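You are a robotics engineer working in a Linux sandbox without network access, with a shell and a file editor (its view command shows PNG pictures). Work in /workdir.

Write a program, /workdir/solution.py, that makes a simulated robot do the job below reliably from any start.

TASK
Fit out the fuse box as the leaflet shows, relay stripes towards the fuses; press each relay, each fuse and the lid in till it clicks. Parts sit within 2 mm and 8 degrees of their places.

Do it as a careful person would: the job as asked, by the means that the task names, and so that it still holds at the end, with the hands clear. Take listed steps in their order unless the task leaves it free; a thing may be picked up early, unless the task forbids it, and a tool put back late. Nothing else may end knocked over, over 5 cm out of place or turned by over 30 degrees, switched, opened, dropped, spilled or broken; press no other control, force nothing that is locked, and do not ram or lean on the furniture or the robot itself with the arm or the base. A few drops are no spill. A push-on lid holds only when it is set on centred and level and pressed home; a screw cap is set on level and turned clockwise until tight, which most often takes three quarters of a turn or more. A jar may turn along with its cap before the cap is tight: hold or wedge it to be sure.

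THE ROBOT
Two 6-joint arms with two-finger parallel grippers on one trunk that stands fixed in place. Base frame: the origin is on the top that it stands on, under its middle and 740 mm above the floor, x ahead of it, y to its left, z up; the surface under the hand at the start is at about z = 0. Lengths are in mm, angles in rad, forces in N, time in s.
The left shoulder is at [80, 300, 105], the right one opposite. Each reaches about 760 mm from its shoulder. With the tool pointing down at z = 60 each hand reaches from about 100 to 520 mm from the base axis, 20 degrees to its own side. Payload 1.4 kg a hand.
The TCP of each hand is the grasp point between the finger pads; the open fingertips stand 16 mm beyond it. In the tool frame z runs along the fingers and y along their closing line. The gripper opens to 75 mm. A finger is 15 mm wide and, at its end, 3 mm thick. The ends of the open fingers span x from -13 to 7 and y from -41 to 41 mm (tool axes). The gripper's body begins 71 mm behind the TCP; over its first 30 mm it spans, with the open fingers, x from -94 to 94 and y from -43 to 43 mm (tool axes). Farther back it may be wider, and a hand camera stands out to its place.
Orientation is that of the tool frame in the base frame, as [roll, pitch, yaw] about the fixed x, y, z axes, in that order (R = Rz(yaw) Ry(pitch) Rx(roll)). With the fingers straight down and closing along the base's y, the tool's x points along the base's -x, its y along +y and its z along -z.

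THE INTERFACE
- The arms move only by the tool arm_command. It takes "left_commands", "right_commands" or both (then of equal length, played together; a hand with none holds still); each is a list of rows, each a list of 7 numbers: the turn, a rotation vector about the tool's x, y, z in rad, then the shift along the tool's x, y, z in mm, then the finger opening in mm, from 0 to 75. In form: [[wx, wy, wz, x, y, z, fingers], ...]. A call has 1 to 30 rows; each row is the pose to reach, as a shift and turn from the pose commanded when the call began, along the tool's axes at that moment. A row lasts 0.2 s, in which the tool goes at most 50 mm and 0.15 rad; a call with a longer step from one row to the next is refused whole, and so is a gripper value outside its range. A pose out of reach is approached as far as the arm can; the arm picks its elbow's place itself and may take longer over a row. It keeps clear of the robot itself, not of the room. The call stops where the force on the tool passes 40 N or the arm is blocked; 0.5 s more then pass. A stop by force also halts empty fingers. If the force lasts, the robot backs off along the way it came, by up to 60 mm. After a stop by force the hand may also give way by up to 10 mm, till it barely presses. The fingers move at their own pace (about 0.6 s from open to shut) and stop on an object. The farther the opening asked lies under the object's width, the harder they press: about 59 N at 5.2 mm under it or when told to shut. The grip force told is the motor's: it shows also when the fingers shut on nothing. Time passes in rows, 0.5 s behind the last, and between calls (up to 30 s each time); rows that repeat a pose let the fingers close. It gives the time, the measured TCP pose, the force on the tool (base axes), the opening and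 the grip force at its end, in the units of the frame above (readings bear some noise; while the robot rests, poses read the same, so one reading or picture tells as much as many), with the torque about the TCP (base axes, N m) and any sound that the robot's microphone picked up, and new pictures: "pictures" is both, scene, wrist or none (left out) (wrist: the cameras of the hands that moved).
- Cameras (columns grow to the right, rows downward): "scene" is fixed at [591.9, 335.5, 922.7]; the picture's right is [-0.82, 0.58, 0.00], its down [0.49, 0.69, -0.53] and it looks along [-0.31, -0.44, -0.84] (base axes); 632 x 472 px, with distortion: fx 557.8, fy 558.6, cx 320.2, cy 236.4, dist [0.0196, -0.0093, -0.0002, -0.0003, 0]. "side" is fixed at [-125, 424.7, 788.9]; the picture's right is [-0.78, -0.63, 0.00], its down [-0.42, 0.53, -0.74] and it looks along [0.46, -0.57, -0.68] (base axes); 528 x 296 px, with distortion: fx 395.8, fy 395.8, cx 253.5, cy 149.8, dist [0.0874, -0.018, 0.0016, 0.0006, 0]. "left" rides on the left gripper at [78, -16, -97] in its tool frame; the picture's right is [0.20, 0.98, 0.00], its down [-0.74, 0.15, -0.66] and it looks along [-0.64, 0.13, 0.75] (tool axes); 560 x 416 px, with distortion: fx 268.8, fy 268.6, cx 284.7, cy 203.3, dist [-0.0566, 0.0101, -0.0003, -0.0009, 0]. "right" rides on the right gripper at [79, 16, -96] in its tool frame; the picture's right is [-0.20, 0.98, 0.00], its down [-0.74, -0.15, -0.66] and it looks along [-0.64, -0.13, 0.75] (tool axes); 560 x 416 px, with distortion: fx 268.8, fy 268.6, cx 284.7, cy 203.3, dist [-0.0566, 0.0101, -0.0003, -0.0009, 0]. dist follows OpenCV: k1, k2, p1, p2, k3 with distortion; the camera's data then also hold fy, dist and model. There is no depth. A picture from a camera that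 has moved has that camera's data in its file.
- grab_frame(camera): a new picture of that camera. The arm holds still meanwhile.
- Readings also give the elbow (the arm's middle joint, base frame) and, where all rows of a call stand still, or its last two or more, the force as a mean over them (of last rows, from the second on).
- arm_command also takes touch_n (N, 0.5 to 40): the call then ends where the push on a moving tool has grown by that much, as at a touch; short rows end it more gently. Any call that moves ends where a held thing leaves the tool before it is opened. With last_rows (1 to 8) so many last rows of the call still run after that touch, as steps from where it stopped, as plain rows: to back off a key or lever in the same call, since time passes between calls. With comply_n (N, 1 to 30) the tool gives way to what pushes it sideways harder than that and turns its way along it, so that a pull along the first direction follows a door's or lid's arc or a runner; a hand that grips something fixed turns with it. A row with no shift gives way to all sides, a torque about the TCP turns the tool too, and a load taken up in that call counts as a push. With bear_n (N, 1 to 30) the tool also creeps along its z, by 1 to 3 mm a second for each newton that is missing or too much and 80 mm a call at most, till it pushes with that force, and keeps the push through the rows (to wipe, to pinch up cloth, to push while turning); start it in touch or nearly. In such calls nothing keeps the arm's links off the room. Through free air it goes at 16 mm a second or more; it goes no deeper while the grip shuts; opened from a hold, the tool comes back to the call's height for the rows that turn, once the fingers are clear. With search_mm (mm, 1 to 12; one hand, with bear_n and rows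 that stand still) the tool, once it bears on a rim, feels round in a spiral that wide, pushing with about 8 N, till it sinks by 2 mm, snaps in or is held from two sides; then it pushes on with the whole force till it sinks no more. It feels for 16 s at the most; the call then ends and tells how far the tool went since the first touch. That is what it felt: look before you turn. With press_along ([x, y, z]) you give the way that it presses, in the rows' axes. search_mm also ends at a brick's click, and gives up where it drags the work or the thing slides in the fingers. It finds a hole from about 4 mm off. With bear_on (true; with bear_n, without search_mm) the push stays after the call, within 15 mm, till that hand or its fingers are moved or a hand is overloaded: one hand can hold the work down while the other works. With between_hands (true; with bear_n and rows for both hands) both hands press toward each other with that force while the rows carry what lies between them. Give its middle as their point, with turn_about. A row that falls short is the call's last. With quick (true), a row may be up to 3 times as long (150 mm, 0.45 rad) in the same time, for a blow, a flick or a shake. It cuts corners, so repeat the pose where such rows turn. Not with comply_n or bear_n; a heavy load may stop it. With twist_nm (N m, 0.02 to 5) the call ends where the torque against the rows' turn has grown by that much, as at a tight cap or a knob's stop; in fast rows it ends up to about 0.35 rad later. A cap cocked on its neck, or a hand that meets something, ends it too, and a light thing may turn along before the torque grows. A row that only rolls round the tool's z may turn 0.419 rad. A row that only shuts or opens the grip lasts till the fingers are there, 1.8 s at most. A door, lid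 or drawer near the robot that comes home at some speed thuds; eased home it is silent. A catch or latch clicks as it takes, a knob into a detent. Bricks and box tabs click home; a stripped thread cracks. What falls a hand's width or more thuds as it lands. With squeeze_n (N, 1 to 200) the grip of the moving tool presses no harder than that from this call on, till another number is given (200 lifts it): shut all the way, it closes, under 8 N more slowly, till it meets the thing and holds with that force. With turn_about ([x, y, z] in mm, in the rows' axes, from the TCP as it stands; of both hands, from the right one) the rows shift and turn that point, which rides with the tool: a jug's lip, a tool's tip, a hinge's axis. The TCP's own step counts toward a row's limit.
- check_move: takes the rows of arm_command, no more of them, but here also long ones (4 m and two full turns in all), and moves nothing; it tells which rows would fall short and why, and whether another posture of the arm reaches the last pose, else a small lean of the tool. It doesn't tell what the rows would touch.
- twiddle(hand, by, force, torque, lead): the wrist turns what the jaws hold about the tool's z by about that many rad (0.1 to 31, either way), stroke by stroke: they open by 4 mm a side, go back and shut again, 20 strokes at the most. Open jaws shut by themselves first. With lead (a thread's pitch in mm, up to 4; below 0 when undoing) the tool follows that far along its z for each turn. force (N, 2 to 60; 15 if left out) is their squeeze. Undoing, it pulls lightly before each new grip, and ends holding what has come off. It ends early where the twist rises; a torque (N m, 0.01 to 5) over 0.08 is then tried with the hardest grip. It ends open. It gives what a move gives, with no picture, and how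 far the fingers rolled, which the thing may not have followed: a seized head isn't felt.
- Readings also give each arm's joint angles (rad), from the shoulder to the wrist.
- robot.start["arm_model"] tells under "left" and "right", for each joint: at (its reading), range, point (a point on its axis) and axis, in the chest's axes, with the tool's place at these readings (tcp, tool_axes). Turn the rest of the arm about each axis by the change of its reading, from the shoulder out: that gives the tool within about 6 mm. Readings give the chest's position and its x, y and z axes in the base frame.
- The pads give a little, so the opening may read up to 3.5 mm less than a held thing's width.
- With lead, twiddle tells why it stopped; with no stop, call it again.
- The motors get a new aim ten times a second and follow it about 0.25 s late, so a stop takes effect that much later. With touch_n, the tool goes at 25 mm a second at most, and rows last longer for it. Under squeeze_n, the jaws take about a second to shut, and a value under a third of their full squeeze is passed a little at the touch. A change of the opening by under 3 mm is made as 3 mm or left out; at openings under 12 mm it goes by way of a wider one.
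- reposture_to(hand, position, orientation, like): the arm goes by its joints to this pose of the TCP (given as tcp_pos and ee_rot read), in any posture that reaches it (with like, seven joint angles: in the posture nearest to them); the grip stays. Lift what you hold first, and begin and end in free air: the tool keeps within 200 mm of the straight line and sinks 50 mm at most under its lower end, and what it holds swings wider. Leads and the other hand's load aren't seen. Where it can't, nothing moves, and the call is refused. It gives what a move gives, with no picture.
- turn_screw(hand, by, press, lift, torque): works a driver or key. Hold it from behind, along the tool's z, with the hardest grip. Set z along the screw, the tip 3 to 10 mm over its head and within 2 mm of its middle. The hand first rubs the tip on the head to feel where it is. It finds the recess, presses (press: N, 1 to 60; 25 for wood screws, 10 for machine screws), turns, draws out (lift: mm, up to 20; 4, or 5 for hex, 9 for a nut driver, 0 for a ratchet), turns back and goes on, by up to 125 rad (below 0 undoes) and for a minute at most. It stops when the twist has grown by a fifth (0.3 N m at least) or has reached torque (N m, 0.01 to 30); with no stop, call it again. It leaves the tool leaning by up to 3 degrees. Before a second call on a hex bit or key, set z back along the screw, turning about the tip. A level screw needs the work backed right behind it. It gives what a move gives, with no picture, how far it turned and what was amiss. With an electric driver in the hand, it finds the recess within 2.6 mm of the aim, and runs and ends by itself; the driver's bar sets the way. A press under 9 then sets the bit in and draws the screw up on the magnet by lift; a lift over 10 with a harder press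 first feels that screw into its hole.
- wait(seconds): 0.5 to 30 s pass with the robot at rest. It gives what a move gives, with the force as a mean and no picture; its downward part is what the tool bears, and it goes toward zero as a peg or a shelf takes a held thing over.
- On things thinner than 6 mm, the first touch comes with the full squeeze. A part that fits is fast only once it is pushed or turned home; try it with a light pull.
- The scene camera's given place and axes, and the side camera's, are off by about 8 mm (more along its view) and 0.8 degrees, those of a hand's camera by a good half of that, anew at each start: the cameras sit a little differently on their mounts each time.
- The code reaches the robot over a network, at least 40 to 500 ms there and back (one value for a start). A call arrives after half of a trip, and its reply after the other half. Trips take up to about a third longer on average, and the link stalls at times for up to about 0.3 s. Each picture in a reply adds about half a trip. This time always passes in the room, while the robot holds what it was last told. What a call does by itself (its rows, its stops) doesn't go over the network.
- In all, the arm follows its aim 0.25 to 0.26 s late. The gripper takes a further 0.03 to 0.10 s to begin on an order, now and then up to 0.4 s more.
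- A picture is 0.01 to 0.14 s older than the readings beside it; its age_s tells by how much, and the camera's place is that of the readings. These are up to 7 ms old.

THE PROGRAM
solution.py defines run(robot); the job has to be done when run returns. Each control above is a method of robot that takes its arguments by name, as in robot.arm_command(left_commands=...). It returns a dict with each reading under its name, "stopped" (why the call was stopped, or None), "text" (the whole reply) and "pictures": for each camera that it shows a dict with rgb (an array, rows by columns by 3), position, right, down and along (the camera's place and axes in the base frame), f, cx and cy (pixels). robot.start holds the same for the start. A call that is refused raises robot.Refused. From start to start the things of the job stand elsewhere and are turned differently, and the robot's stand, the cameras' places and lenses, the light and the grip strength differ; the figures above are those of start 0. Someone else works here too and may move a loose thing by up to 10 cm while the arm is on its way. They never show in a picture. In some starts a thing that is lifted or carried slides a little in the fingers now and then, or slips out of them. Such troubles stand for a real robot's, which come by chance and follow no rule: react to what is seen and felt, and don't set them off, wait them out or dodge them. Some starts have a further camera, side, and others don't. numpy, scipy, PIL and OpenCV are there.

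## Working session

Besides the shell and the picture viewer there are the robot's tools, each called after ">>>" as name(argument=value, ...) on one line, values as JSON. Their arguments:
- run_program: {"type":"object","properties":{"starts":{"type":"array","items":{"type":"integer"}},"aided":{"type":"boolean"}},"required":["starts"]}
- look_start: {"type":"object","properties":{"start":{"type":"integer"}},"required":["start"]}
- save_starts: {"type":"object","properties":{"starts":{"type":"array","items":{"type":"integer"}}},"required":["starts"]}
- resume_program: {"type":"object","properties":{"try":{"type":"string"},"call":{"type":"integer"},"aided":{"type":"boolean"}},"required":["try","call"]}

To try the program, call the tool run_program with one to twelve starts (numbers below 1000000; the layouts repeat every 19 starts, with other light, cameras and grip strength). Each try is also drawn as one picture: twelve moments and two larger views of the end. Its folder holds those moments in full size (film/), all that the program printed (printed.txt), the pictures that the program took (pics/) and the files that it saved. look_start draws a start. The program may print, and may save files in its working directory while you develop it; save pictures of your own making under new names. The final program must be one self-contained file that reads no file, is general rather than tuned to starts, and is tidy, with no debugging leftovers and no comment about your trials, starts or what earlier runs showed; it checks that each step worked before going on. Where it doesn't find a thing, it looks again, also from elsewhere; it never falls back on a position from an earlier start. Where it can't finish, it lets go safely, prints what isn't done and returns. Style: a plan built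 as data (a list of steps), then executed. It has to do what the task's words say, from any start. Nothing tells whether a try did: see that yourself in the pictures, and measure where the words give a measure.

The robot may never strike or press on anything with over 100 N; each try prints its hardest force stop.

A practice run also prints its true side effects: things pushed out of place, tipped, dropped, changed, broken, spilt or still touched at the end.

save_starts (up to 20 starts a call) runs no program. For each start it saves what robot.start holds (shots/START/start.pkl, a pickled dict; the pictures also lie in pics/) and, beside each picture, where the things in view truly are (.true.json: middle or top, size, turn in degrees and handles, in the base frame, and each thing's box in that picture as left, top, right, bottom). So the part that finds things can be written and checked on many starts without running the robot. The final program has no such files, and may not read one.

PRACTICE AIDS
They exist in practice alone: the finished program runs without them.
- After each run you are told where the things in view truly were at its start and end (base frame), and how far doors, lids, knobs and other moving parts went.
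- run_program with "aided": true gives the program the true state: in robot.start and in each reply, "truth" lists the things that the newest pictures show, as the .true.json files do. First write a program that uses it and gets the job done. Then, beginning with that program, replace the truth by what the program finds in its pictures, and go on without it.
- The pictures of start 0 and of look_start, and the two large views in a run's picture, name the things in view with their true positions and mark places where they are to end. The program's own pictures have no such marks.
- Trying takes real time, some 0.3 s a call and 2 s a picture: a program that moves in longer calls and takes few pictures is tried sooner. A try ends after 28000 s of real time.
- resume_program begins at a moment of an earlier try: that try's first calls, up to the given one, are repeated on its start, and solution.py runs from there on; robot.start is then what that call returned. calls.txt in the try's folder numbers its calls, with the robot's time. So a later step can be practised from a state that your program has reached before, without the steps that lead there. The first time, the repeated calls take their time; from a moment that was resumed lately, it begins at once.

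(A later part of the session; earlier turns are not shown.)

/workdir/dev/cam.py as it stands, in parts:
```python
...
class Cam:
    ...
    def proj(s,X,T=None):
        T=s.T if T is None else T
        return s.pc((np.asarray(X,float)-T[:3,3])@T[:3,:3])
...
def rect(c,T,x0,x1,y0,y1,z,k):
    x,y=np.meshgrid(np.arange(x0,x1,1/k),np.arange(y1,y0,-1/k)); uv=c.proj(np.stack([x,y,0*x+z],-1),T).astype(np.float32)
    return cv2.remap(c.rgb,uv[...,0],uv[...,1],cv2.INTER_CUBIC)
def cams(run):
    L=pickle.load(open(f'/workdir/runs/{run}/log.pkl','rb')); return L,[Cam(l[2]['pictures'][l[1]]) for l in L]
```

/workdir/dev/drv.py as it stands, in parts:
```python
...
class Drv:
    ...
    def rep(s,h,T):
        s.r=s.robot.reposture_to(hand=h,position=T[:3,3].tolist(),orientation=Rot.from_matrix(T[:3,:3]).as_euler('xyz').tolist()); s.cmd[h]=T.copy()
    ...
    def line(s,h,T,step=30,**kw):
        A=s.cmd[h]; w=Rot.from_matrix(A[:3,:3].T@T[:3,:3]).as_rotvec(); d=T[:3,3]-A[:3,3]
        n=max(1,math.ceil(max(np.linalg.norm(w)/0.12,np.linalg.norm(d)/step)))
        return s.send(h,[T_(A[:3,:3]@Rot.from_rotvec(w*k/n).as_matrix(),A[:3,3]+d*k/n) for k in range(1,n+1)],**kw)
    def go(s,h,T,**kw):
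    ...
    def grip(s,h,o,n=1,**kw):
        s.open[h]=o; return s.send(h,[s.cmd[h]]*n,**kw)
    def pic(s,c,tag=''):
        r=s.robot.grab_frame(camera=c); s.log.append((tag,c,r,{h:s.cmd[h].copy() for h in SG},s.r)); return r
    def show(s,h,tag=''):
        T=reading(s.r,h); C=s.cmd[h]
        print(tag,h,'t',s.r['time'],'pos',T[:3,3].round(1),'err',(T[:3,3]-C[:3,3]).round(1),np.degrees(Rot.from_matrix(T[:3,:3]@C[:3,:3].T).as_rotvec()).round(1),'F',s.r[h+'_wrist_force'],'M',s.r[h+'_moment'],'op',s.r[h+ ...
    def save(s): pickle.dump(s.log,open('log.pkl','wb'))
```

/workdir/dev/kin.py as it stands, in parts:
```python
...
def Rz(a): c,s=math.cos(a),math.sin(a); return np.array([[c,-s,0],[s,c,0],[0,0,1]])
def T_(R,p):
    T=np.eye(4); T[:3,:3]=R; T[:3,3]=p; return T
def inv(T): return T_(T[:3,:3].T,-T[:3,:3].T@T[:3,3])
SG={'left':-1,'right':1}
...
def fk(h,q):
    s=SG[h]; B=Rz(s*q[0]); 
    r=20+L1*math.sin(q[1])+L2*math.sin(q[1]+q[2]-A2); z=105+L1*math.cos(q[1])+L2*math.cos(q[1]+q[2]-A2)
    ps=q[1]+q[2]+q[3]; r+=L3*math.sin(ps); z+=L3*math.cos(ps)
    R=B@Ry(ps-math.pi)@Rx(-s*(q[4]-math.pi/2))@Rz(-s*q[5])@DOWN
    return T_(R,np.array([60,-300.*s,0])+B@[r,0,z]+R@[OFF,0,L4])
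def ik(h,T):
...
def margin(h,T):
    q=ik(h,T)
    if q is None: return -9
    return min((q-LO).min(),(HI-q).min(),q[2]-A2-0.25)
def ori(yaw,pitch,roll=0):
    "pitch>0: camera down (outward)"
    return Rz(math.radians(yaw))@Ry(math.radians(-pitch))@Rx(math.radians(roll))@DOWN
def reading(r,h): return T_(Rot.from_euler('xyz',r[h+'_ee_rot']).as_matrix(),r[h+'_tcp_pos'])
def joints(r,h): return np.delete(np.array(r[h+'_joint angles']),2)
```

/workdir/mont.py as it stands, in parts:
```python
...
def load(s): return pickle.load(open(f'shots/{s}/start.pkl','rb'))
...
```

View /workdir/v/a.png

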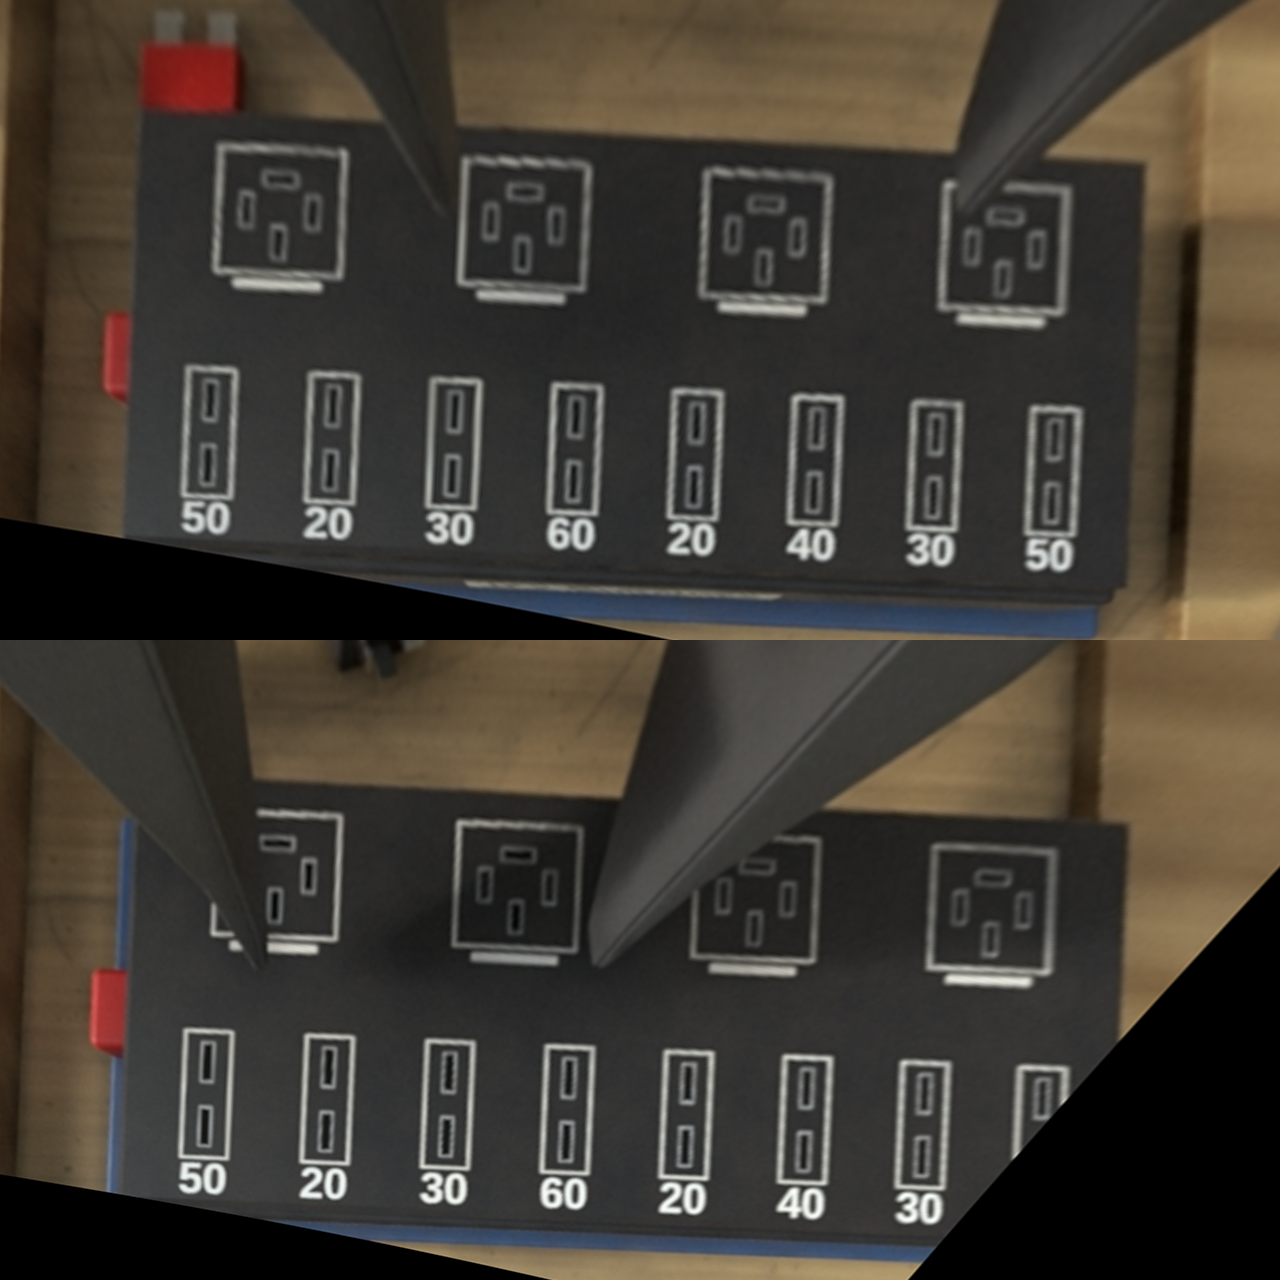

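```bash
cd /workdir; cat > solution.py <<'E'
import sys; sys.path.insert(0,'/workdir/dev')
from drv import *
CAM={'left':T_(np.array([[0.203,-0.739,-0.643],[0.979,0.153,0.133],[0,-0.656,0.755]]),[78,-16,-96.3]),'right':T_(np.array([[-0.203,-0.739,-0.643],[0.979,-0.153,-0.133],[0,-0.656,0.755]]),[78,16,-96.3])}
HULL=np.array([[x,y,z] for x in(-94,94) for y in (-60,60) for z in (-71,-130)]+[[x,y,16] for x in (-13,7) for y in (-41,41)]+[[-100,0,-200]])
def low(T): return (HULL@T[:3,:3].T+T[:3,3])[:,2].min()
def run(robot):
    d=Drv(robot); rng=np.random.default_rng(1)
    d.rep('right',T_(ori(0,10),[380,-300,150])); d.rep('left',T_(ori(0,10),[380,300,150]))
    for h,n in (('right',36),('left',24)):
        k=0
        while k<n:
            R=ori(rng.uniform(-170,170),rng.uniform(-50,25),rng.uniform(-25,25))
            C=R@CAM[h][:3,:3]; aim=np.array([310+rng.uniform(-20,20),-40+rng.uniform(-90,90),50])
            dr=C@[0,-0.25,1]; dr/=np.linalg.norm(dr)
            pc=aim-dr*rng.uniform(150,260)
            if dr[2]>-0.6: continue
            T=T_(R,pc-R@CAM[h][:3,3])
            if margin(h,T)<0.05 or low(T)<70 or T[0,3]>400 or T[0,3]<200: continue
            a,b=ik(h,d.cmd[h]),ik(h,T)
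            if min(low(fk(h,a+(b-a)*t)) for t in np.linspace(0,1,15))<68 or max(fk(h,a+(b-a)*t)[0,3] for t in np.linspace(0,1,15))>430: continue
            d.go(h,T); d.pic(h,'cal'); k+=1
        d.go(h,T_(ori(0,10),[380,-300*SG[h],180]))
    d.save()
E
```

```text
(no output)
```

>>> run_program(starts=[3,4])

```text
start 3: the program ran to its end; ended at 233 s after 124 calls; force stops 0; side effects: none; picture: runs/005_start3/film.png
truly, at the start (base frame, mm): fuse box middle [310.0, -40.0, 25.0], turned -90.0 degrees; red fuse middle [165.0, 37.0, 4.0], turned 107.0 degrees; yellow fuse middle [272.0, 366.0, 4.0], turned 89.0 degrees; green fuse middle [462.0, 20.0, 4.0], turned 24.0 degrees; blue fuse middle [170.0, 380.0, 4.0], turned 174.0 degrees; yellow fuse middle [342.0, 396.0, 4.0], turned 48.0 degrees; orange fuse middle [324.0, 262.0, 24.0], turned 90.0 degrees; green fuse middle [324.0, 217.0, 24.0], turned 90.0 degrees; red fuse middle [534.0, 325.0, 4.0], turned -63.0 degrees; grey relay middle [387.0, 272.0, 28.0], turned 90.0 degrees; white relay middle [387.0, 208.0, 28.0], turned 90.0 degrees; grey relay middle [497.0, 203.0, 14.0], turned 96.0 degrees; teal relay middle [498.0, 104.0, 14.0], turned 22.0 degrees; clear lid middle [312.0, -367.0, 40.0], turned 142.0 degrees; fuse and relay board middle [354.0, 240.0, 10.0], turned -90.0 degrees; lid board middle [348.0, -324.0, 5.0], turned -90.0 degrees
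truly, at the end (base frame, mm): fuse box middle [310.0, -40.0, 25.0], turned -90.0 degrees; red fuse middle [165.0, 37.0, 4.0], turned 107.0 degrees; yellow fuse middle [272.0, 366.0, 4.0], turned 89.0 degrees; green fuse middle [462.0, 20.0, 4.0], turned 24.0 degrees; blue fuse middle [170.0, 380.0, 4.0], turned 174.0 degrees; yellow fuse middle [342.0, 396.0, 4.0], turned 48.0 degrees; orange fuse middle [324.0, 262.0, 24.0], turned 90.0 degrees; green fuse middle [324.0, 217.0, 24.0], turned 90.0 degrees; red fuse middle [534.0, 325.0, 4.0], turned -63.0 degrees; grey relay middle [387.0, 272.0, 28.0], turned 90.0 degrees; white relay middle [387.0, 208.0, 28.0], turned 90.0 degrees; grey relay middle [497.0, 203.0, 14.0], turned 96.0 degrees; teal relay middle [498.0, 104.0, 14.0], turned 22.0 degrees; clear lid middle [312.0, -367.0, 40.0], turned 142.0 degrees; lid board middle [348.0, -324.0, 5.0], turned -90.0 degrees; fuse and relay board middle [354.0, 240.0, 10.0], turned -90.0 degrees

start 4: the program ran to its end; ended at 250 s after 124 calls; force stops 0; side effects: none; picture: runs/005_start4/film.png
truly, at the start (base frame, mm): fuse box middle [310.0, -90.0, 25.0], turned -90.0 degrees; red fuse middle [585.0, 264.0, 4.0], turned -74.0 degrees; yellow fuse middle [184.0, 18.0, 4.0], turned -116.0 degrees; green fuse middle [101.0, 29.0, 4.0], turned 96.0 degrees; blue fuse middle [371.0, 348.0, 4.0], turned -91.0 degrees; yellow fuse middle [436.0, 6.0, 4.0], turned 47.0 degrees; orange fuse middle [324.0, 213.0, 24.0], turned 90.0 degrees; green fuse middle [324.0, 168.0, 24.0], turned 90.0 degrees; red fuse middle [496.0, 64.0, 4.0], turned -107.0 degrees; grey relay middle [387.0, 222.0, 28.0], turned 90.0 degrees; white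 relay middle [387.0, 158.0, 28.0], turned 90.0 degrees; grey relay middle [168.0, 291.0, 14.0], turned 156.0 degrees; teal relay middle [272.0, 306.0, 14.0], turned 166.0 degrees; clear lid middle [350.0, -360.0, 40.0], turned 173.0 degrees; lid board middle [362.0, -392.0, 5.0], turned -90.0 degrees; fuse and relay board middle [355.0, 190.0, 10.0], turned -90.0 degrees
truly, at the end (base frame, mm): fuse box middle [310.0, -90.0, 25.0], turned -90.0 degrees; red fuse middle [585.0, 264.0, 4.0], turned -74.0 degrees; yellow fuse middle [184.0, 18.0, 4.0], turned -116.0 degrees; green fuse middle [101.0, 29.0, 4.0], turned 96.0 degrees; blue fuse middle [371.0, 348.0, 4.0], turned -91.0 degrees; yellow fuse middle [436.0, 6.0, 4.0], turned 47.0 degrees; orange fuse middle [324.0, 213.0, 24.0], turned 90.0 degrees; green fuse middle [324.0, 168.0, 24.0], turned 90.0 degrees; red fuse middle [496.0, 64.0, 4.0], turned -107.0 degrees; grey relay middle [387.0, 222.0, 28.0], turned 90.0 degrees; white relay middle [387.0, 158.0, 28.0], turned 90.0 degrees; grey relay middle [168.0, 291.0, 14.0], turned 156.0 degrees; teal relay middle [272.0, 306.0, 14.0], turned 166.0 degrees; clear lid middle [350.0, -360.0, 40.0], turned 173.0 degrees; lid board middle [362.0, -392.0, 5.0], turned -90.0 degrees; fuse and relay board middle [355.0, 190.0, 10.0], turned -90.0 degrees
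```

```bash
cd /workdir; ls -la --time-style=full-iso runs/005_start3/ runs/005_start4 | grep -E "solution|film.png"; cat > dev/boxv.py <<'E'
from cam import *
from scipy.optimize import least_squares
FX=np.arange(8)*30.-105; RX=np.arange(4)*60.-90
G=dict(fy=-24.,ry=28.,fw=6.,fl=16.,rw=16.)
def outline(G=G,step=2.5):
    P=[];D=[];I=[]
    for i,(cx,cy,a,b) in enumerate([(x,G['fy'],G['fw'],G['fl']) for x in FX]+[(x,G['ry'],G['rw'],G['rw']) for x in RX]):
        for s in (-1,1):
            for t in np.linspace(-1,1,12): P.append((cx+s*a,cy+t*(b-2.5),0)); D.append((0,1,0)); I.append(i)
            if i>=8 and s<0: continue
            if i<8 and s<0: continue
            for t in np.linspace(-1,1,12 if i>=8 else 4): P.append((cx+t*(a-2.5),cy+s*b,0)); D.append((1,0,0)); I.append(i)
    return np.array(P),np.array(D,float),np.array(I)
def template(k):
    im=np.zeros((int(112*8),int(256*8)),np.uint8)
    def p(x,y): return (int((x+128)*8),int((56-y)*8))
    for x in FX:
        cv2.rectangle(im,p(x-6,G['fy']-16),p(x+6,G['fy']+16),255,9); cv2.rectangle(im,p(x-5,G['fy']-18),p(x+5,G['fy']-24),130,-1)
    for x in RX:
        cv2.rectangle(im,p(x-16,G['ry']-16),p(x+16,G['ry']+16),255,9); cv2.rectangle(im,p(x-11,G['ry']-17.7),p(x+11,G['ry']-20),255,-1)
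    return cv2.resize(im,None,fx=k/8,fy=k/8,interpolation=cv2.INTER_AREA).astype(np.float32)/255
def bp(im,a=1.0,b=3.): return cv2.GaussianBlur(im,(0,0),a)-cv2.GaussianBlur(im,(0,0),b)
def acquire(c,Tc,da=9,dx=35):
    "Tc: camera in box-top frame (guess)"
    g=np.log(c.rgb.astype(np.float32).min(2)+25); t=bp(template(1)); best=(-1,)
    c2=type('c',(),{})(); 
    for a in np.radians(np.arange(-da,da+.1,1.5)):
      for dz in (-10,0,10):
        T=T_(Rz(a),[0,0,dz])@Tc
        x,y=np.meshgrid(np.arange(-128-dx,128+dx)+.5,np.arange(56+dx,-56-dx,-1)-.5); uv=c.proj(np.stack([x,y,0*x],-1),T).astype(np.float32)
        r=np.clip(bp(cv2.remap(g,uv[...,0],uv[...,1],cv2.INTER_LINEAR,borderMode=cv2.BORDER_REPLICATE)),-.1,.15)
        m=cv2.matchTemplate(r,t,cv2.TM_CCORR); _,v,_,l=cv2.minMaxLoc(m)
        if v>best[0]: best=(v,T_(np.eye(3),[dx-l[0],l[1]-dx,0])@T)
    return best[1]
def dT(x): return T_(Rot.from_rotvec(x[:3]).as_matrix(),x[3:6])
def ridges(c,g,T,P,D,w):
    u=c.proj(P,T); t=c.proj(P+D*0.5,T)-u; t/=np.linalg.norm(t,axis=1)[:,None]; n=np.c_[-t[:,1],t[:,0]]
    s=np.arange(-w-2,w+2.01,0.25)
    uv=(u[:,None]+n[:,None]*s[None,:,None]).astype(np.float32)
    pr=sum(cv2.remap(g,(uv[...,0]+k*t[:,:1]).astype(np.float32),(uv[...,1]+k*t[:,1:]).astype(np.float32),cv2.INTER_CUBIC) for k in (-1,0,1))/3
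    r=pr[:,8:-8]-np.maximum(pr[:,:-16],pr[:,16:]); r2=pr[:,8:-8]-(pr[:,:-16]+pr[:,16:])/2
    k=np.clip(r.argmax(1),2,r.shape[1]-3); i=np.arange(len(k))
    a,b,cc=r2[i,k-2],r2[i,k],r2[i,k+2]
    off=s[8:-8][k]+np.clip(0.25*(a-cc)/np.minimum(a-2*b+cc,-1e-6),-.5,.5)
    ok=(r[i,k]>12)&(u[:,0]>4)&(u[:,1]>4)&(u[:,0]<g.shape[1]-4)&(u[:,1]<g.shape[0]-4)
    return u+n*off[:,None],n,ok
def track(c,T,ws=(5,3,1.5,1.5)):
    g=cv2.GaussianBlur(c.rgb.astype(np.float32).mean(2),(0,0),0.6); P,D,I=outline()
    for w in ws:
        m,n,ok=ridges(c,g,T,P,D,w)
        if ok.sum()<30: return T,0,9,None
        f=lambda x:((c.proj(P[ok],T@dT(x))-m[ok])*n[ok]).sum(1)
        r=least_squares(f,np.zeros(6),loss='cauchy',f_scale=w/5,x_scale=[.01]*3+[1]*3); T=T@dT(r.x)
    good=np.abs(r.fun)<.6; ok[ok]=good
    return T,good.sum(),r.fun[good].std(),(m,n,ok)
E
cat > t.py <<'E'
import sys; sys.path.insert(0,'dev')
from boxv import *
np.set_printoptions(precision=2,suppress=True,linewidth=150)
out=[]
for run,y in (('005_start3',-40),('005_start4',-90)):
  L,C=cams(run); B=T_(Rz(-np.pi/2),[310,y,50])
  for i,c in enumerate(C):
    T0=inv(B)@c.T; T,n,s,o=track(c,acquire(c,T0)); E=B@T@inv(c.T); tcp=reading(L[i][4],L[i][1])[:3,3]
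    if i%6==0: print(i,n,round(s,2),np.degrees(Rot.from_matrix(E[:3,:3]).as_rotvec()),E[:3,:3]@tcp+E[:3,3]-tcp)
    out.append((run,i,T,n,s,o))
pickle.dump(out,open('v/cal.pkl','wb'))
E
time python3 t.py
```

```text
-rw-r--r-- 1 agent agent  1478222 1970-01-01 00:00:00.000000000 +0000 film.png
-rw-r--r-- 1 agent agent     1417 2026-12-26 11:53:57.762204800 +0000 solution.py
-rw-r--r-- 1 agent agent  1488582 1970-01-01 00:00:00.000000000 +0000 film.png
-rw-r--r-- 1 agent agent     1417 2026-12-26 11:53:57.831918650 +0000 solution.py
0 183 0.24 [-0.84 -0.16  0.2 ] [-2.55 -5.01 -2.96]
6 209 0.24 [-0.81 -0.07 -0.5 ] [-1.8  -1.62 -0.43]
12 200 0.25 [-0.83 -0.06  0.2 ] [-2.18 -8.86 -2.49]
18 210 0.21 [ 0.03  1.53 -0.13] [3.35 2.87 0.43]
24 208 0.27 [0.78 3.13 0.9 ] [ 5.72 -1.64 -5.07]
30 161 0.29 [-0.65 -0.83  0.08] [ 1.14 23.91 -2.39]
36 201 0.26 [-0.57  1.75  1.98] [-2.7  -6.45 -0.51]
42 276 0.28 [-0.47  2.37  1.67] [-2.37  2.16 -2.34]
48 176 0.23 [ 0.73 -1.1   2.15] [-14.6    5.94  -1.66]
54 252 0.2 [0.07 0.6  1.84] [ 1.54  6.17 -1.01]
0 189 0.32 [-2.41  2.82  2.72] [  3.82 -33.18  -3.41]
6 201 0.23 [-1.03  2.4   3.17] [-2.53 -0.92 -2.31]
12 193 0.28 [-2.21  3.31  3.09] [ 7.95 -7.97 -5.24]
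18 247 0.23 [ 1.79 -1.44  1.87] [7.94 0.72 1.92]
24 170 0.25 [1.4  2.18 5.21] [ 2.82  0.33 -4.97]
30 208 0.26 [-1.32  3.75  3.67] [ 6.99 -4.35 -0.73]
36 202 0.28 [-3.53  0.26  0.96] [ -3.41 -14.29   0.86]
42 204 0.26 [-3.81 -0.59  0.52] [-6.34 14.41 -1.55]
48 210 0.26 [-4.67 -0.68 -0.47] [ -4.56 -13.93  -1.72]
54 246 0.21 [-3.74 -1.54  0.06] [ -9.69 -14.85   6.14]
real	0m26.562s
user	0m21.747s
sys	0m4.932s
```

```bash
cd /workdir; cat > t.py <<'E'
import sys; sys.path.insert(0,'dev')
from boxv import *
import boxv
np.set_printoptions(precision=2,suppress=True,linewidth=150)
out=pickle.load(open('v/cal.pkl','rb'))
CC={r:cams(r) for r in ('005_start3','005_start4')}
sel=[(CC[o[0]][1][o[1]],o[2]) for o in out if o[3]>225][:12]
keys=['ry','fw','fl','rw']
for it in range(3):
    P,D,I=outline(); obs=[]
    for c,T in sel:
        g=cv2.GaussianBlur(c.rgb.astype(np.float32).mean(2),(0,0),0.6); obs.append(ridges(c,g,T,P,D,2.5))
    def f(x):
        P,D,I=outline(dict(G,**dict(zip(keys,x[:4]))))
        return np.concatenate([((c.proj(P[ok],T@dT(x[4+6*k:10+6*k]))-m[ok])*n[ok]).sum(1) for k,((c,T),(m,n,ok)) in enumerate(zip(sel,obs))])
    r=least_squares(f,np.r_[[G[k] for k in keys],np.zeros(6*len(sel))],loss='cauchy',f_scale=.3,x_scale='jac')
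    G.update(dict(zip(keys,r.x[:4]))); sel=[(c,T@dT(r.x[4+6*k:10+6*k])) for k,(c,T) in enumerate(sel)]
    print(G,np.median(abs(r.fun)))
st=np.array([rect(c,T,-140,140,-70,70,0,6) for c,T in sel]).astype(np.float32)
st[st.sum(3)==0]=np.nan
im=np.nan_to_num(np.nanmedian(st,0)).astype(np.uint8)[...,::-1].copy()
for x in range(-140,140,10): cv2.line(im,((x+140)*6,0),((x+140)*6,10),(0,255,255))
for y in range(-70,70,10): cv2.line(im,(0,(70-y)*6),(10,(70-y)*6),(0,255,255))
cv2.imwrite('v/a.png',im); np.save('v/top.npy',im)
E
time python3 t.py 2>&1 | grep -v -i warn
```

```text
{'fy': -24.0, 'ry': np.float64(31.730832020594903), 'fw': np.float64(5.748526128127291), 'fl': np.float64(16.306366248879172), 'rw': np.float64(15.154324956770225)} 0.06421414225228375
{'fy': -24.0, 'ry': np.float64(35.97040196979141), 'fw': np.float64(5.7492170920080286), 'fl': np.float64(20.462361481976416), 'rw': np.float64(15.155891908141733)} 0.058914990386601786
{'fy': -24.0, 'ry': np.float64(43.017013930241355), 'fw': np.float64(5.7409809209421265), 'fl': np.float64(27.512635988863728), 'rw': np.float64(15.155357030316264)} 0.0650738856942521
real	0m6.869s
user	0m8.914s
sys	0m1.171s
```

View /workdir/v/a.png

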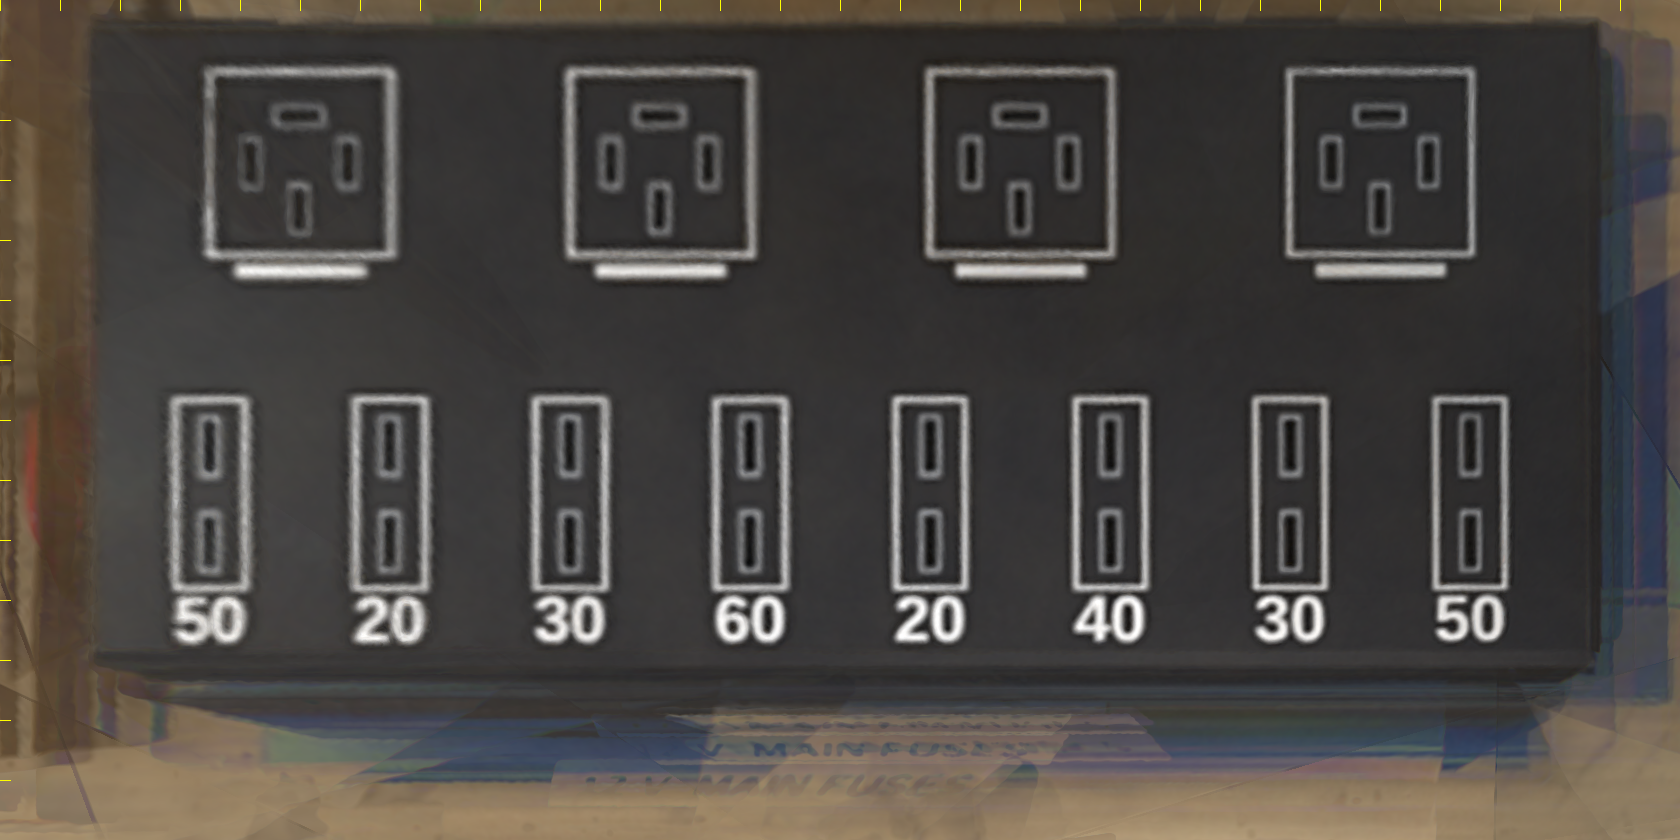

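```bash
cd /workdir; sed -i "s/^G=dict.*/G=dict(fy=-26.,ry=29.,fw=5.75,fl=15.75,rw=15.25)/" dev/boxv.py; cat > t.py <<'E'
import sys; sys.path.insert(0,'dev')
from boxv import *
np.set_printoptions(precision=2,suppress=True,linewidth=150)
out=[]
for run,y in (('005_start3',-40),('005_start4',-90)):
  L,C=cams(run); B=T_(Rz(-np.pi/2),[310,y,50])
  for i,c in enumerate(C):
    T0=inv(B)@c.T; T,n,s,o=track(c,acquire(c,T0,dx=25)); E=B@T@inv(c.T); tcp=reading(L[i][4],L[i][1])[:3,3]
    out.append((run,L[i][1],joints(L[i][4],L[i][1]),reading(L[i][4],L[i][1]),c.T,T,n,s))
pickle.dump(out,open('v/cal.pkl','wb'))
E
python3 t.py; cat > t2.py <<'E'
import sys; sys.path.insert(0,'dev')
from boxv import *
np.set_printoptions(precision=2,suppress=True,linewidth=170)
out=pickle.load(open('v/cal.pkl','rb'))
def frames(h,q):
    s=SG[h]; B=Rz(s*q[0]); o=np.array([60,-300.*s,0])
    p2=o+B@[20,0,105]; p3=p2+B@[L1*np.sin(q[1]),0,L1*np.cos(q[1])]; a=q[1]+q[2]-A2; p4=p3+B@[L2*np.sin(a),0,L2*np.cos(a)]
    ps=q[1]+q[2]+q[3]; p5=p4+B@[L3*np.sin(ps),0,L3*np.cos(ps)]; T=fk(h,q)
    ax=[np.array([0,0,s]),B[:,1],B[:,1],B[:,1],-s*(B@Ry(ps-np.pi))[:,0],s*T[:3,2]]
    return [o,p2,p3,p4,p5,p5],ax,T
def grav(h,q):
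    P,A,T=frames(h,q)
    M=[(1,1.3,(P[1]+P[2])/2),(2,1.0,(P[2]+P[3])/2),(3,.45,(P[3]+P[4])/2),(4,.4,P[4]+T[:3,2]*25),(5,.7,P[4]+T[:3,2]*85+T[:3,0]*3)]
    return np.array([sum(m*np.cross(c-P[j],[0,0,-9.81])@A[j] for k,m,c in M if k>=j)/1000 for j in range(6)])
for run,y in (('005_start3',-40),('005_start4',-90)):
  for h in ('right','left'):
    D=[o for o in out if o[0]==run and o[1]==h]
    Q=[ik(h,o[3]) for o in D]; TQ=[grav(h,q) for q in Q]; DQ=[np.sign(q-p) for q,p in zip(Q,[Q[0]]+Q)]
    B=T_(Rz(-np.pi/2),[310,y,50])
    for name,mask in (('off',[1,0,0,1,0]),('+grav',[1,1,0,1,0]),('+sign',[1,1,1,1,0]),('+dir',[1,1,1,1,1])):
        def f(x):
            x=x.reshape(5,6)*np.array(mask)[:,None]; r=[]
            for o,q,tq,dq in zip(D,Q,TQ,DQ):
                T=fk(h,q+np.radians(x[0]+x[1]*tq+x[2]*np.tanh(tq/.05)*[0,1,1,1,1,0]+x[4]*dq))@inv(o[3])@o[4]@dT(np.r_[np.radians(x[3,:3]),x[3,3:]])
                E=T@inv(B@o[5]); p=o[3][:3,3]
                r.append(np.r_[np.degrees(Rot.from_matrix(E[:3,:3]).as_rotvec())*2,E[:3,:3]@p+E[:3,3]-p])
            return np.r_[np.ravel(r),x.ravel()*.1]
        r=least_squares(f,np.zeros(30),loss='soft_l1'); R=r.fun[:-30].reshape(-1,6)/[2,2,2,1,1,1]
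        print(run,h,name,'mad',np.median(abs(R),0)*1.48,'bad',(abs(R).max(1)>8).sum())
    print(r.x.reshape(5,6))
E
python3 t2.py
```

```text
005_start3 right off mad [0.26 0.17 0.19 0.81 1.83 1.21] bad 0
005_start3 right +grav mad [0.25 0.17 0.19 0.65 1.92 0.88] bad 0
005_start3 right +sign mad [0.27 0.17 0.18 0.84 2.   0.85] bad 0
005_start3 right +dir mad [0.21 0.17 0.07 0.81 1.61 0.64] bad 0
[[-0.82  0.63 -0.34  0.89 -0.67 -0.78]
 [-0.   -0.08  0.06  0.83 -0.1   0.27]
 [ 0.    0.63 -0.34  0.03  0.21  0.  ]
 [-0.4  -0.05 -0.08 -0.17 -1.25  1.17]
 [-0.13 -0.06 -0.09  0.01  0.08 -0.02]]
005_start3 left off mad [0.16 0.29 0.16 0.79 2.05 1.04] bad 0
005_start3 left +grav mad [0.2  0.26 0.18 0.65 2.16 0.89] bad 0
005_start3 left +sign mad [0.21 0.32 0.18 0.69 1.86 0.84] bad 0
005_start3 left +dir mad [0.26 0.25 0.14 0.47 1.94 0.6 ] bad 0
[[ 0.56 -0.52 -0.24 -1.3   0.49  2.07]
 [-0.    0.07  0.32  0.12  0.73  0.87]
 [ 0.   -0.52 -0.24  0.07  0.02  0.  ]
 [ 0.08  0.08 -0.41  0.19 -3.92 -6.83]
 [-0.08 -0.08 -0.13 -0.04 -0.04 -0.1 ]]
005_start4 right off mad [0.28 0.19 0.18 0.81 1.86 1.25] bad 0
005_start4 right +grav mad [0.26 0.22 0.17 0.74 1.69 0.89] bad 0
005_start4 right +sign mad [0.25 0.21 0.16 0.72 1.58 0.98] bad 0
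005_start4 right +dir mad [0.23 0.28 0.1  0.78 1.56 0.7 ] bad 0
[[-1.34  0.82 -0.66  1.55 -1.69 -2.53]
 [-0.   -0.08  0.07  1.11 -0.09  1.19]
 [ 0.    0.82 -0.66 -0.    0.19  0.  ]
 [-0.42  1.64 -2.07 -0.66 -0.9   1.26]
 [-0.14 -0.05 -0.09  0.03  0.06  0.01]]
005_start4 left off mad [0.41 0.85 0.27 1.   2.13 2.67] bad 0
005_start4 left +grav mad [0.78 0.63 0.36 0.82 2.69 1.03] bad 0
005_start4 left +sign mad [0.77 0.61 0.39 0.99 2.52 1.03] bad 0
005_start4 left +dir mad [0.85 0.6  0.28 0.79 2.57 1.23] bad 0
[[ 2.02 -2.04  1.83 -6.28 -0.56  2.9 ]
 [-0.    0.23  0.12 -0.03  0.09  2.29]
 [-0.   -2.04  1.83 -0.08  0.26 -0.  ]
 [-0.35 -0.31  0.17  1.73  3.15 -2.5 ]
 [-0.03 -0.13 -0.2  -0.09  0.09 -0.07]]
```

```bash
cd /workdir; cat > t2b.py <<'E'
exec(open('t2.py').read().split("for run,y in")[0])
for run,y in (('005_start3',-40),('005_start4',-90)):
  for h in ('right','left'):
    D=[o for o in out if o[0]==run and o[1]==h]
    Q=[ik(h,o[3]) for o in D]; TQ=[grav(h,q) for q in Q]; DQ=[np.sign(q-p) for q,p in zip(Q,[Q[0]]+Q)]
    for name,mask in (('off',[1,0,0,1,0,1,1]),('+grav',[1,1,0,1,0,1,1]),('+dir',[1,1,1,1,1,1,1])):
        def f(x):
            x=x.reshape(7,6)*np.array(mask)[:,None]; r=[]
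            B=dT(np.r_[np.radians(x[5,:3])*[0,0,1]*.2,x[5,3:]*3])@T_(Rz(-np.pi/2),[310,y,50])
            for o,q,tq,dq in zip(D,Q,TQ,DQ):
                T=fk(h,q+np.radians(x[0]+x[1]*tq+x[2]*np.tanh(tq/.05)*[0,1,1,1,1,0]+x[4]*dq))@inv(o[3])@o[4]@dT(np.r_[np.radians(x[3,:3]),x[3,3:]])
                M=o[5].copy(); M[:3,3]*=1+x[6,0]*.02
                E=T@inv(B@M); p=o[3][:3,3]
                r.append(np.r_[np.degrees(Rot.from_matrix(E[:3,:3]).as_rotvec())*2,E[:3,:3]@p+E[:3,3]-p])
            return np.r_[np.ravel(r),x.ravel()*.1]
        r=least_squares(f,np.zeros(42),loss='soft_l1'); R=r.fun[:-42].reshape(-1,6)/[2,2,2,1,1,1]
        print(run,h,name,'mad',np.median(abs(R),0)*1.48,'bad',(abs(R).max(1)>4).sum(),'scale',1+r.x[36]*.02)
        if name=='+grav': print(r.x.reshape(7,6)[[0,1,3,5]])
    print(r.x.reshape(7,6)[[2,4]])
E
python3 t2b.py
```

```text
005_start3 right off mad [0.22 0.12 0.17 0.55 0.75 0.61] bad 0 scale 1.0347945075197345
005_start3 right +grav mad [0.18 0.13 0.17 0.59 0.47 0.4 ] bad 0 scale 1.0356428893394465
[[-0.74 -0.54 -0.77  1.54 -0.65 -0.17]
 [ 0.    0.06  0.15  0.51  0.24  1.97]
 [-0.44  0.22 -0.34 -0.91  0.37 -5.51]
 [-0.    0.   -0.8  -1.11 -0.23  0.9 ]]
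005_start3 right +dir mad [0.13 0.11 0.08 0.35 0.33 0.41] bad 0 scale 1.035746310280791
[[ 0.   -0.13 -0.62  0.16  0.07 -0.  ]
 [-0.1  -0.02 -0.01 -0.02 -0.   -0.  ]]
005_start3 left off mad [0.14 0.12 0.14 0.69 0.52 0.35] bad 0 scale 1.0328489916469212
005_start3 left +grav mad [0.12 0.12 0.15 0.57 0.44 0.34] bad 0 scale 1.0318982696751209
[[  0.09  -0.08  -0.27  -0.92   0.45   1.71]
 [  0.     0.03   0.08   0.35   0.3    2.38]
 [  0.11  -0.01  -0.29  -0.32  -4.47 -11.55]
 [ -0.     0.    -0.34   1.63  -0.38  -0.37]]
005_start3 left +dir mad [0.1  0.09 0.07 0.28 0.17 0.35] bad 0 scale 1.0328608947643552
[[ 0.   -0.01 -0.19 -0.    0.06 -0.  ]
 [-0.13 -0.02  0.    0.03 -0.03 -0.04]]
005_start4 right off mad [0.21 0.19 0.18 0.51 0.76 0.67] bad 0 scale 1.0346677501842618
005_start4 right +grav mad [0.18 0.15 0.18 0.5  0.31 0.55] bad 0 scale 1.0366129032139773
[[-0.95 -0.27 -1.6   2.23 -1.67 -1.98]
 [-0.    0.06  0.2   0.6   0.2   1.75]
 [-0.46  1.75 -2.11 -0.87  0.94 -5.81]
 [-0.    0.   -0.41 -1.57 -0.58  1.05]]
005_start4 right +dir mad [0.13 0.15 0.11 0.24 0.2  0.55] bad 0 scale 1.036218214050864
[[ 0.    0.02 -0.96  0.1   0.08 -0.  ]
 [-0.1  -0.02  0.   -0.    0.    0.03]]
005_start4 left off mad [0.14 0.15 0.15 0.69 0.51 0.48] bad 0 scale 1.0344851048875523
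005_start4 left +grav mad [0.14 0.15 0.15 0.67 0.5  0.41] bad 0 scale 1.0341995423358477
[[ 0.11  0.3  -0.56 -4.4  -0.83  0.82]
 [-0.    0.01  0.03  0.33 -0.03  3.01]
 [-0.2  -0.32  0.29  0.67 -1.1  -3.83]
 [ 0.    0.   -1.72  6.36 -1.08 -0.54]]
005_start4 left +dir mad [0.17 0.16 0.07 0.38 0.31 0.46] bad 0 scale 1.0363682093011253
[[ 0.    0.24 -0.31 -0.08  0.06  0.  ]
 [-0.14 -0.    0.02  0.04 -0.07  0.01]]
```

```bash
cd /workdir; cat > solution.py <<'E'
import sys; sys.path.insert(0,'/workdir/dev')
from drv import *
def run(robot):
    d=Drv(robot); h='left'
    d.rep('right',T_(ori(0,10),[380,-300,150])); d.rep('left',T_(ori(0,10),[380,300,150]))
    d.grip(h,29,3)
    def touch(R,p,tag):
        d.go(h,T_(R,[*p,75]))
        z=75
        for z in (45,):
            d.line(h,T_(R,[*p,z]) if abs(tag[1])<52 else T_(R,[*p,70]))
        d.line(h,T_(R,[*p,-10]),step=4,touch_n=10)
        T=reading(d.r,h); print(tag,'z',T[2,3].round(1),T[2,:3].round(3),d.r[h+'_wrist_force'],d.r[h+'_moment'],flush=True)
        d.log.append((tag,T))
        d.line(h,T_(R,[*p,75]))
    for a in (0,15,30,40,45,50,55,60): touch(ori(0,a),(400,340),('down',a))
    d.go(h,T_(ori(0,0),[350,320,110]))
    for a in (0,15,30,40,45,50,55,60): touch(ori(90,-a),(350,270),('up',a))
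    d.go(h,T_(ori(0,0),[350,320,110]))
    for a in (20,35,45,55): touch(ori(90,0,a),(400,340),('side',a))
    d.go(h,T_(ori(0,10),[330,300,160]))
    d.go('right',T_(ori(0,10),[330,-60,160]))
    d.grip(h,0,3)
    d.go(h,T_(ori(-90,41),[330,55,215])); d.pic(h,'hand')
    d.grip('right',0,3); d.pic(h,'hand')
    d.go('right',T_(ori(90,0),[330,-40,150])); d.pic(h,'hand')
    d.grip('right',30,3); d.pic(h,'hand')
    d.grip('right',75,3); d.pic(h,'hand')
    d.save()
E
```

```text
(no output)
```

>>> run_program(starts=[0])

```text
start 0: the program crashed; ended at 150 s after 81 calls; force stops 0; side effects: none; picture: runs/006_start0/film.png
truly, at the start (base frame, mm): fuse box middle [310.0, -190.0, 25.0], turned -90.0 degrees; red fuse middle [410.0, -51.0, 4.0], turned 2.0 degrees; yellow fuse middle [129.0, -90.0, 4.0], turned -120.0 degrees; green fuse middle [501.0, 72.0, 4.0], turned 76.0 degrees; blue fuse middle [202.0, -164.0, 4.0], turned 39.0 degrees; yellow fuse middle [358.0, 224.0, 4.0], turned -18.0 degrees; orange fuse middle [324.0, 112.0, 24.0], turned 90.0 degrees; green fuse middle [324.0, 67.0, 24.0], turned 90.0 degrees; red fuse middle [466.0, -32.0, 4.0], turned -165.0 degrees; grey relay middle [387.0, 122.0, 28.0], turned 90.0 degrees; white relay middle [387.0, 58.0, 28.0], turned 90.0 degrees; grey relay middle [449.0, -119.0, 14.0], turned -157.0 degrees; teal relay middle [282.0, 202.0, 14.0], turned 19.0 degrees; clear lid middle [309.0, -490.0, 40.0], turned 156.0 degrees; lid board middle [356.0, -443.0, 5.0], turned -90.0 degrees; black plug middle [327.0, 467.0, 8.0], turned 0.0 degrees
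truly, at the end (base frame, mm): fuse box middle [310.0, -190.0, 25.0], turned -90.0 degrees; red fuse middle [410.0, -51.0, 4.0], turned 2.0 degrees; yellow fuse middle [129.0, -90.0, 4.0], turned -120.0 degrees; green fuse middle [501.0, 72.0, 4.0], turned 76.0 degrees; blue fuse middle [202.0, -164.0, 4.0], turned 39.0 degrees; yellow fuse middle [358.0, 224.0, 4.0], turned -18.0 degrees; orange fuse middle [324.0, 112.0, 24.0], turned 90.0 degrees; green fuse middle [324.0, 67.0, 24.0], turned 90.0 degrees; red fuse middle [466.0, -32.0, 4.0], turned -165.0 degrees; grey relay middle [387.0, 122.0, 28.0], turned 90.0 degrees; white relay middle [387.0, 58.0, 28.0], turned 90.0 degrees; grey relay middle [449.0, -119.0, 14.0], turned -157.0 degrees; teal relay middle [282.0, 202.0, 14.0], turned 19.0 degrees; clear lid middle [309.0, -490.0, 40.0], turned 156.0 degrees; black plug middle [327.0, 467.0, 8.0], turned 0.0 degrees; red plug middle [292.0, 457.0, 8.0], turned 0.0 degrees
e on the tool changed by as much as was asked; the commanded pose now lies on the row's line, as far along as the tool got
('up', 50) z 41.9 [ 0.772  0.    -0.636] [-0.7, -0.5, 0.6] [-0.02, 0.08, -0.01]
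STOP stopped in row 10 (left hand): the force on the tool changed by as much as was asked; the commanded pose now lies on the row's line, as far along as the tool got
('up', 55) z 50.7 [ 0.821 -0.002 -0.57 ] [1.1, 0.4, 1.5] [-0.03, 0.07, 0.03]
STOP stopped in row 8 (left hand): the force on the tool changed by as much as was asked; the commanded pose now lies on the row's line, as far along as the tool got
('up', 60) z 58.9 [ 0.865  0.004 -0.502] [0.2, 0.0, 1.1] [-0.02, 0.1, 0.06]
UNREACH left [400. 340.  75.] [-0.20857386  0.64491839  1.22554889  1.61320813  1.64167602  1.37447042]
STOP stopped in row 11 (left hand): the force on the tool changed by as much as was asked; the commanded pose now lies on the row's line, as far along as the tool got
('side', 20) z 21.4 [-0.007  0.33  -0.944] [4.1, 0.4, 0.5] [0.01, 0.04, 0.05]
UNREACH left [400. 340.  75.] [-0.1905906   0.94113976  0.82328753  1.97947209  1.67966893  1.41405181]
STOP stopped in row 14 (left hand): the force on the tool changed by as much as was asked; the commanded pose now lies on the row's line, as far along as the tool got
('side', 35) z 21.7 [ 0.     0.348 -0.937] [-6.4, -1.3, 0.4] [0.05, -0.07, -0.01]
UNREACH left [400. 340.  75.] None
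STOP stopped in row 9 (left hand): the force on the tool changed by as much as was asked; the commanded pose now lies on the row's line, as far along as the tool got
('side', 45) z 23.9 [ 0.007  0.415 -0.91 ] [3.0, 2.1, 1.9] [0.08, 0.0, -0.05]
UNREACH left [400. 340.  75.] None
STOP stopped in row 5 (left hand): the force on the tool changed by as much as was asked; the commanded pose now lies on the row's line, as far along as the tool got
('side', 55) z 24.0 [ 0.005  0.421 -0.907] [3.5, 0.6, 2.2] [0.04, 0.0, -0.02]
Traceback (most recent call last):
  File "solution.py", line 21, in run
    d.go(h,T_(ori(0,10),[330,300,160]))
    ~~~~^^^^^^^^^^^^^^^^^^^^^^^^^^^^^^^
  File "/workdir/dev/drv.py", line 28, in go
    Ts=[fk(h,a+(b-a)*k/n) for k in range(n+1)]
                ~^~
TypeError: unsupported operand type(s) for -: 'float' and 'NoneType'
```

```bash
cd /workdir; grep "^(" runs/006_start0/printed.txt; grep -m3 STOP runs/006_start0/printed.txt
```

```text
('down', 0) z 17.3 [ 0.004 -0.001 -1.   ] [-0.5, -1.1, 0.6] [-0.01, 0.02, -0.02]
('down', 15) z 13.8 [-0.259  0.003 -0.966] [0.2, -0.1, 0.5] [-0.01, 0.03, -0.01]
('down', 30) z 9.9 [-0.502 -0.001 -0.865] [-0.7, 1.1, 1.0] [0.01, 0.05, 0.03]
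('down', 40) z 7.2 [-0.647  0.001 -0.762] [-0.6, -0.9, 0.5] [0.03, 0.06, -0.01]
('down', 45) z 6.0 [-0.705 -0.006 -0.709] [-0.5, 0.0, -1.0] [-0.04, -0.01, -0.03]
('down', 50) z 6.4 [-0.765  0.004 -0.644] [0.7, 0.0, -1.2] [-0.04, 0.13, 0.03]
('down', 55) z 18.6 [-0.818  0.001 -0.575] [0.3, 0.5, -0.1] [0.04, 0.02, 0.0]
('down', 60) z 31.1 [-0.867 -0.    -0.498] [0.1, 1.0, 0.1] [-0.02, 0.17, 0.07]
('up', 0) z 14.0 [ 0.002  0.004 -1.   ] [0.3, 0.6, 0.8] [0.02, 0.02, -0.02]
('up', 15) z 15.5 [ 0.271 -0.002 -0.963] [-1.2, 1.1, 0.1] [-0.05, 0.04, 0.03]
('up', 30) z 16.7 [ 0.507  0.006 -0.862] [-0.2, 1.1, 0.4] [-0.12, 0.04, 0.0]
('up', 40) z 19.1 [ 0.625 -0.003 -0.781] [0.5, 0.7, 0.3] [-0.03, 0.07, 0.0]
('up', 45) z 29.9 [ 0.705  0.006 -0.709] [0.2, -0.4, 1.9] [0.16, 0.12, -0.05]
('up', 50) z 41.9 [ 0.772  0.    -0.636] [-0.7, -0.5, 0.6] [-0.02, 0.08, -0.01]
('up', 55) z 50.7 [ 0.821 -0.002 -0.57 ] [1.1, 0.4, 1.5] [-0.03, 0.07, 0.03]
('up', 60) z 58.9 [ 0.865  0.004 -0.502] [0.2, 0.0, 1.1] [-0.02, 0.1, 0.06]
('side', 20) z 21.4 [-0.007  0.33  -0.944] [4.1, 0.4, 0.5] [0.01, 0.04, 0.05]
('side', 35) z 21.7 [ 0.     0.348 -0.937] [-6.4, -1.3, 0.4] [0.05, -0.07, -0.01]
('side', 45) z 23.9 [ 0.007  0.415 -0.91 ] [3.0, 2.1, 1.9] [0.08, 0.0, -0.05]
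('side', 55) z 24.0 [ 0.005  0.421 -0.907] [3.5, 0.6, 2.2] [0.04, 0.0, -0.02]
STOP stopped in row 12 (left hand): the force on the tool changed by as much as was asked; the commanded pose now lies on the row's line, as far along as the tool got
STOP stopped in row 12 (left hand): the force on the tool changed by as much as was asked; the commanded pose now lies on the row's line, as far along as the tool got
STOP stopped in row 13 (left hand): the force on the tool changed by as much as was asked; the commanded pose now lies on the row's line, as far along as the tool got
```

View /workdir/runs/006_start0/film.png

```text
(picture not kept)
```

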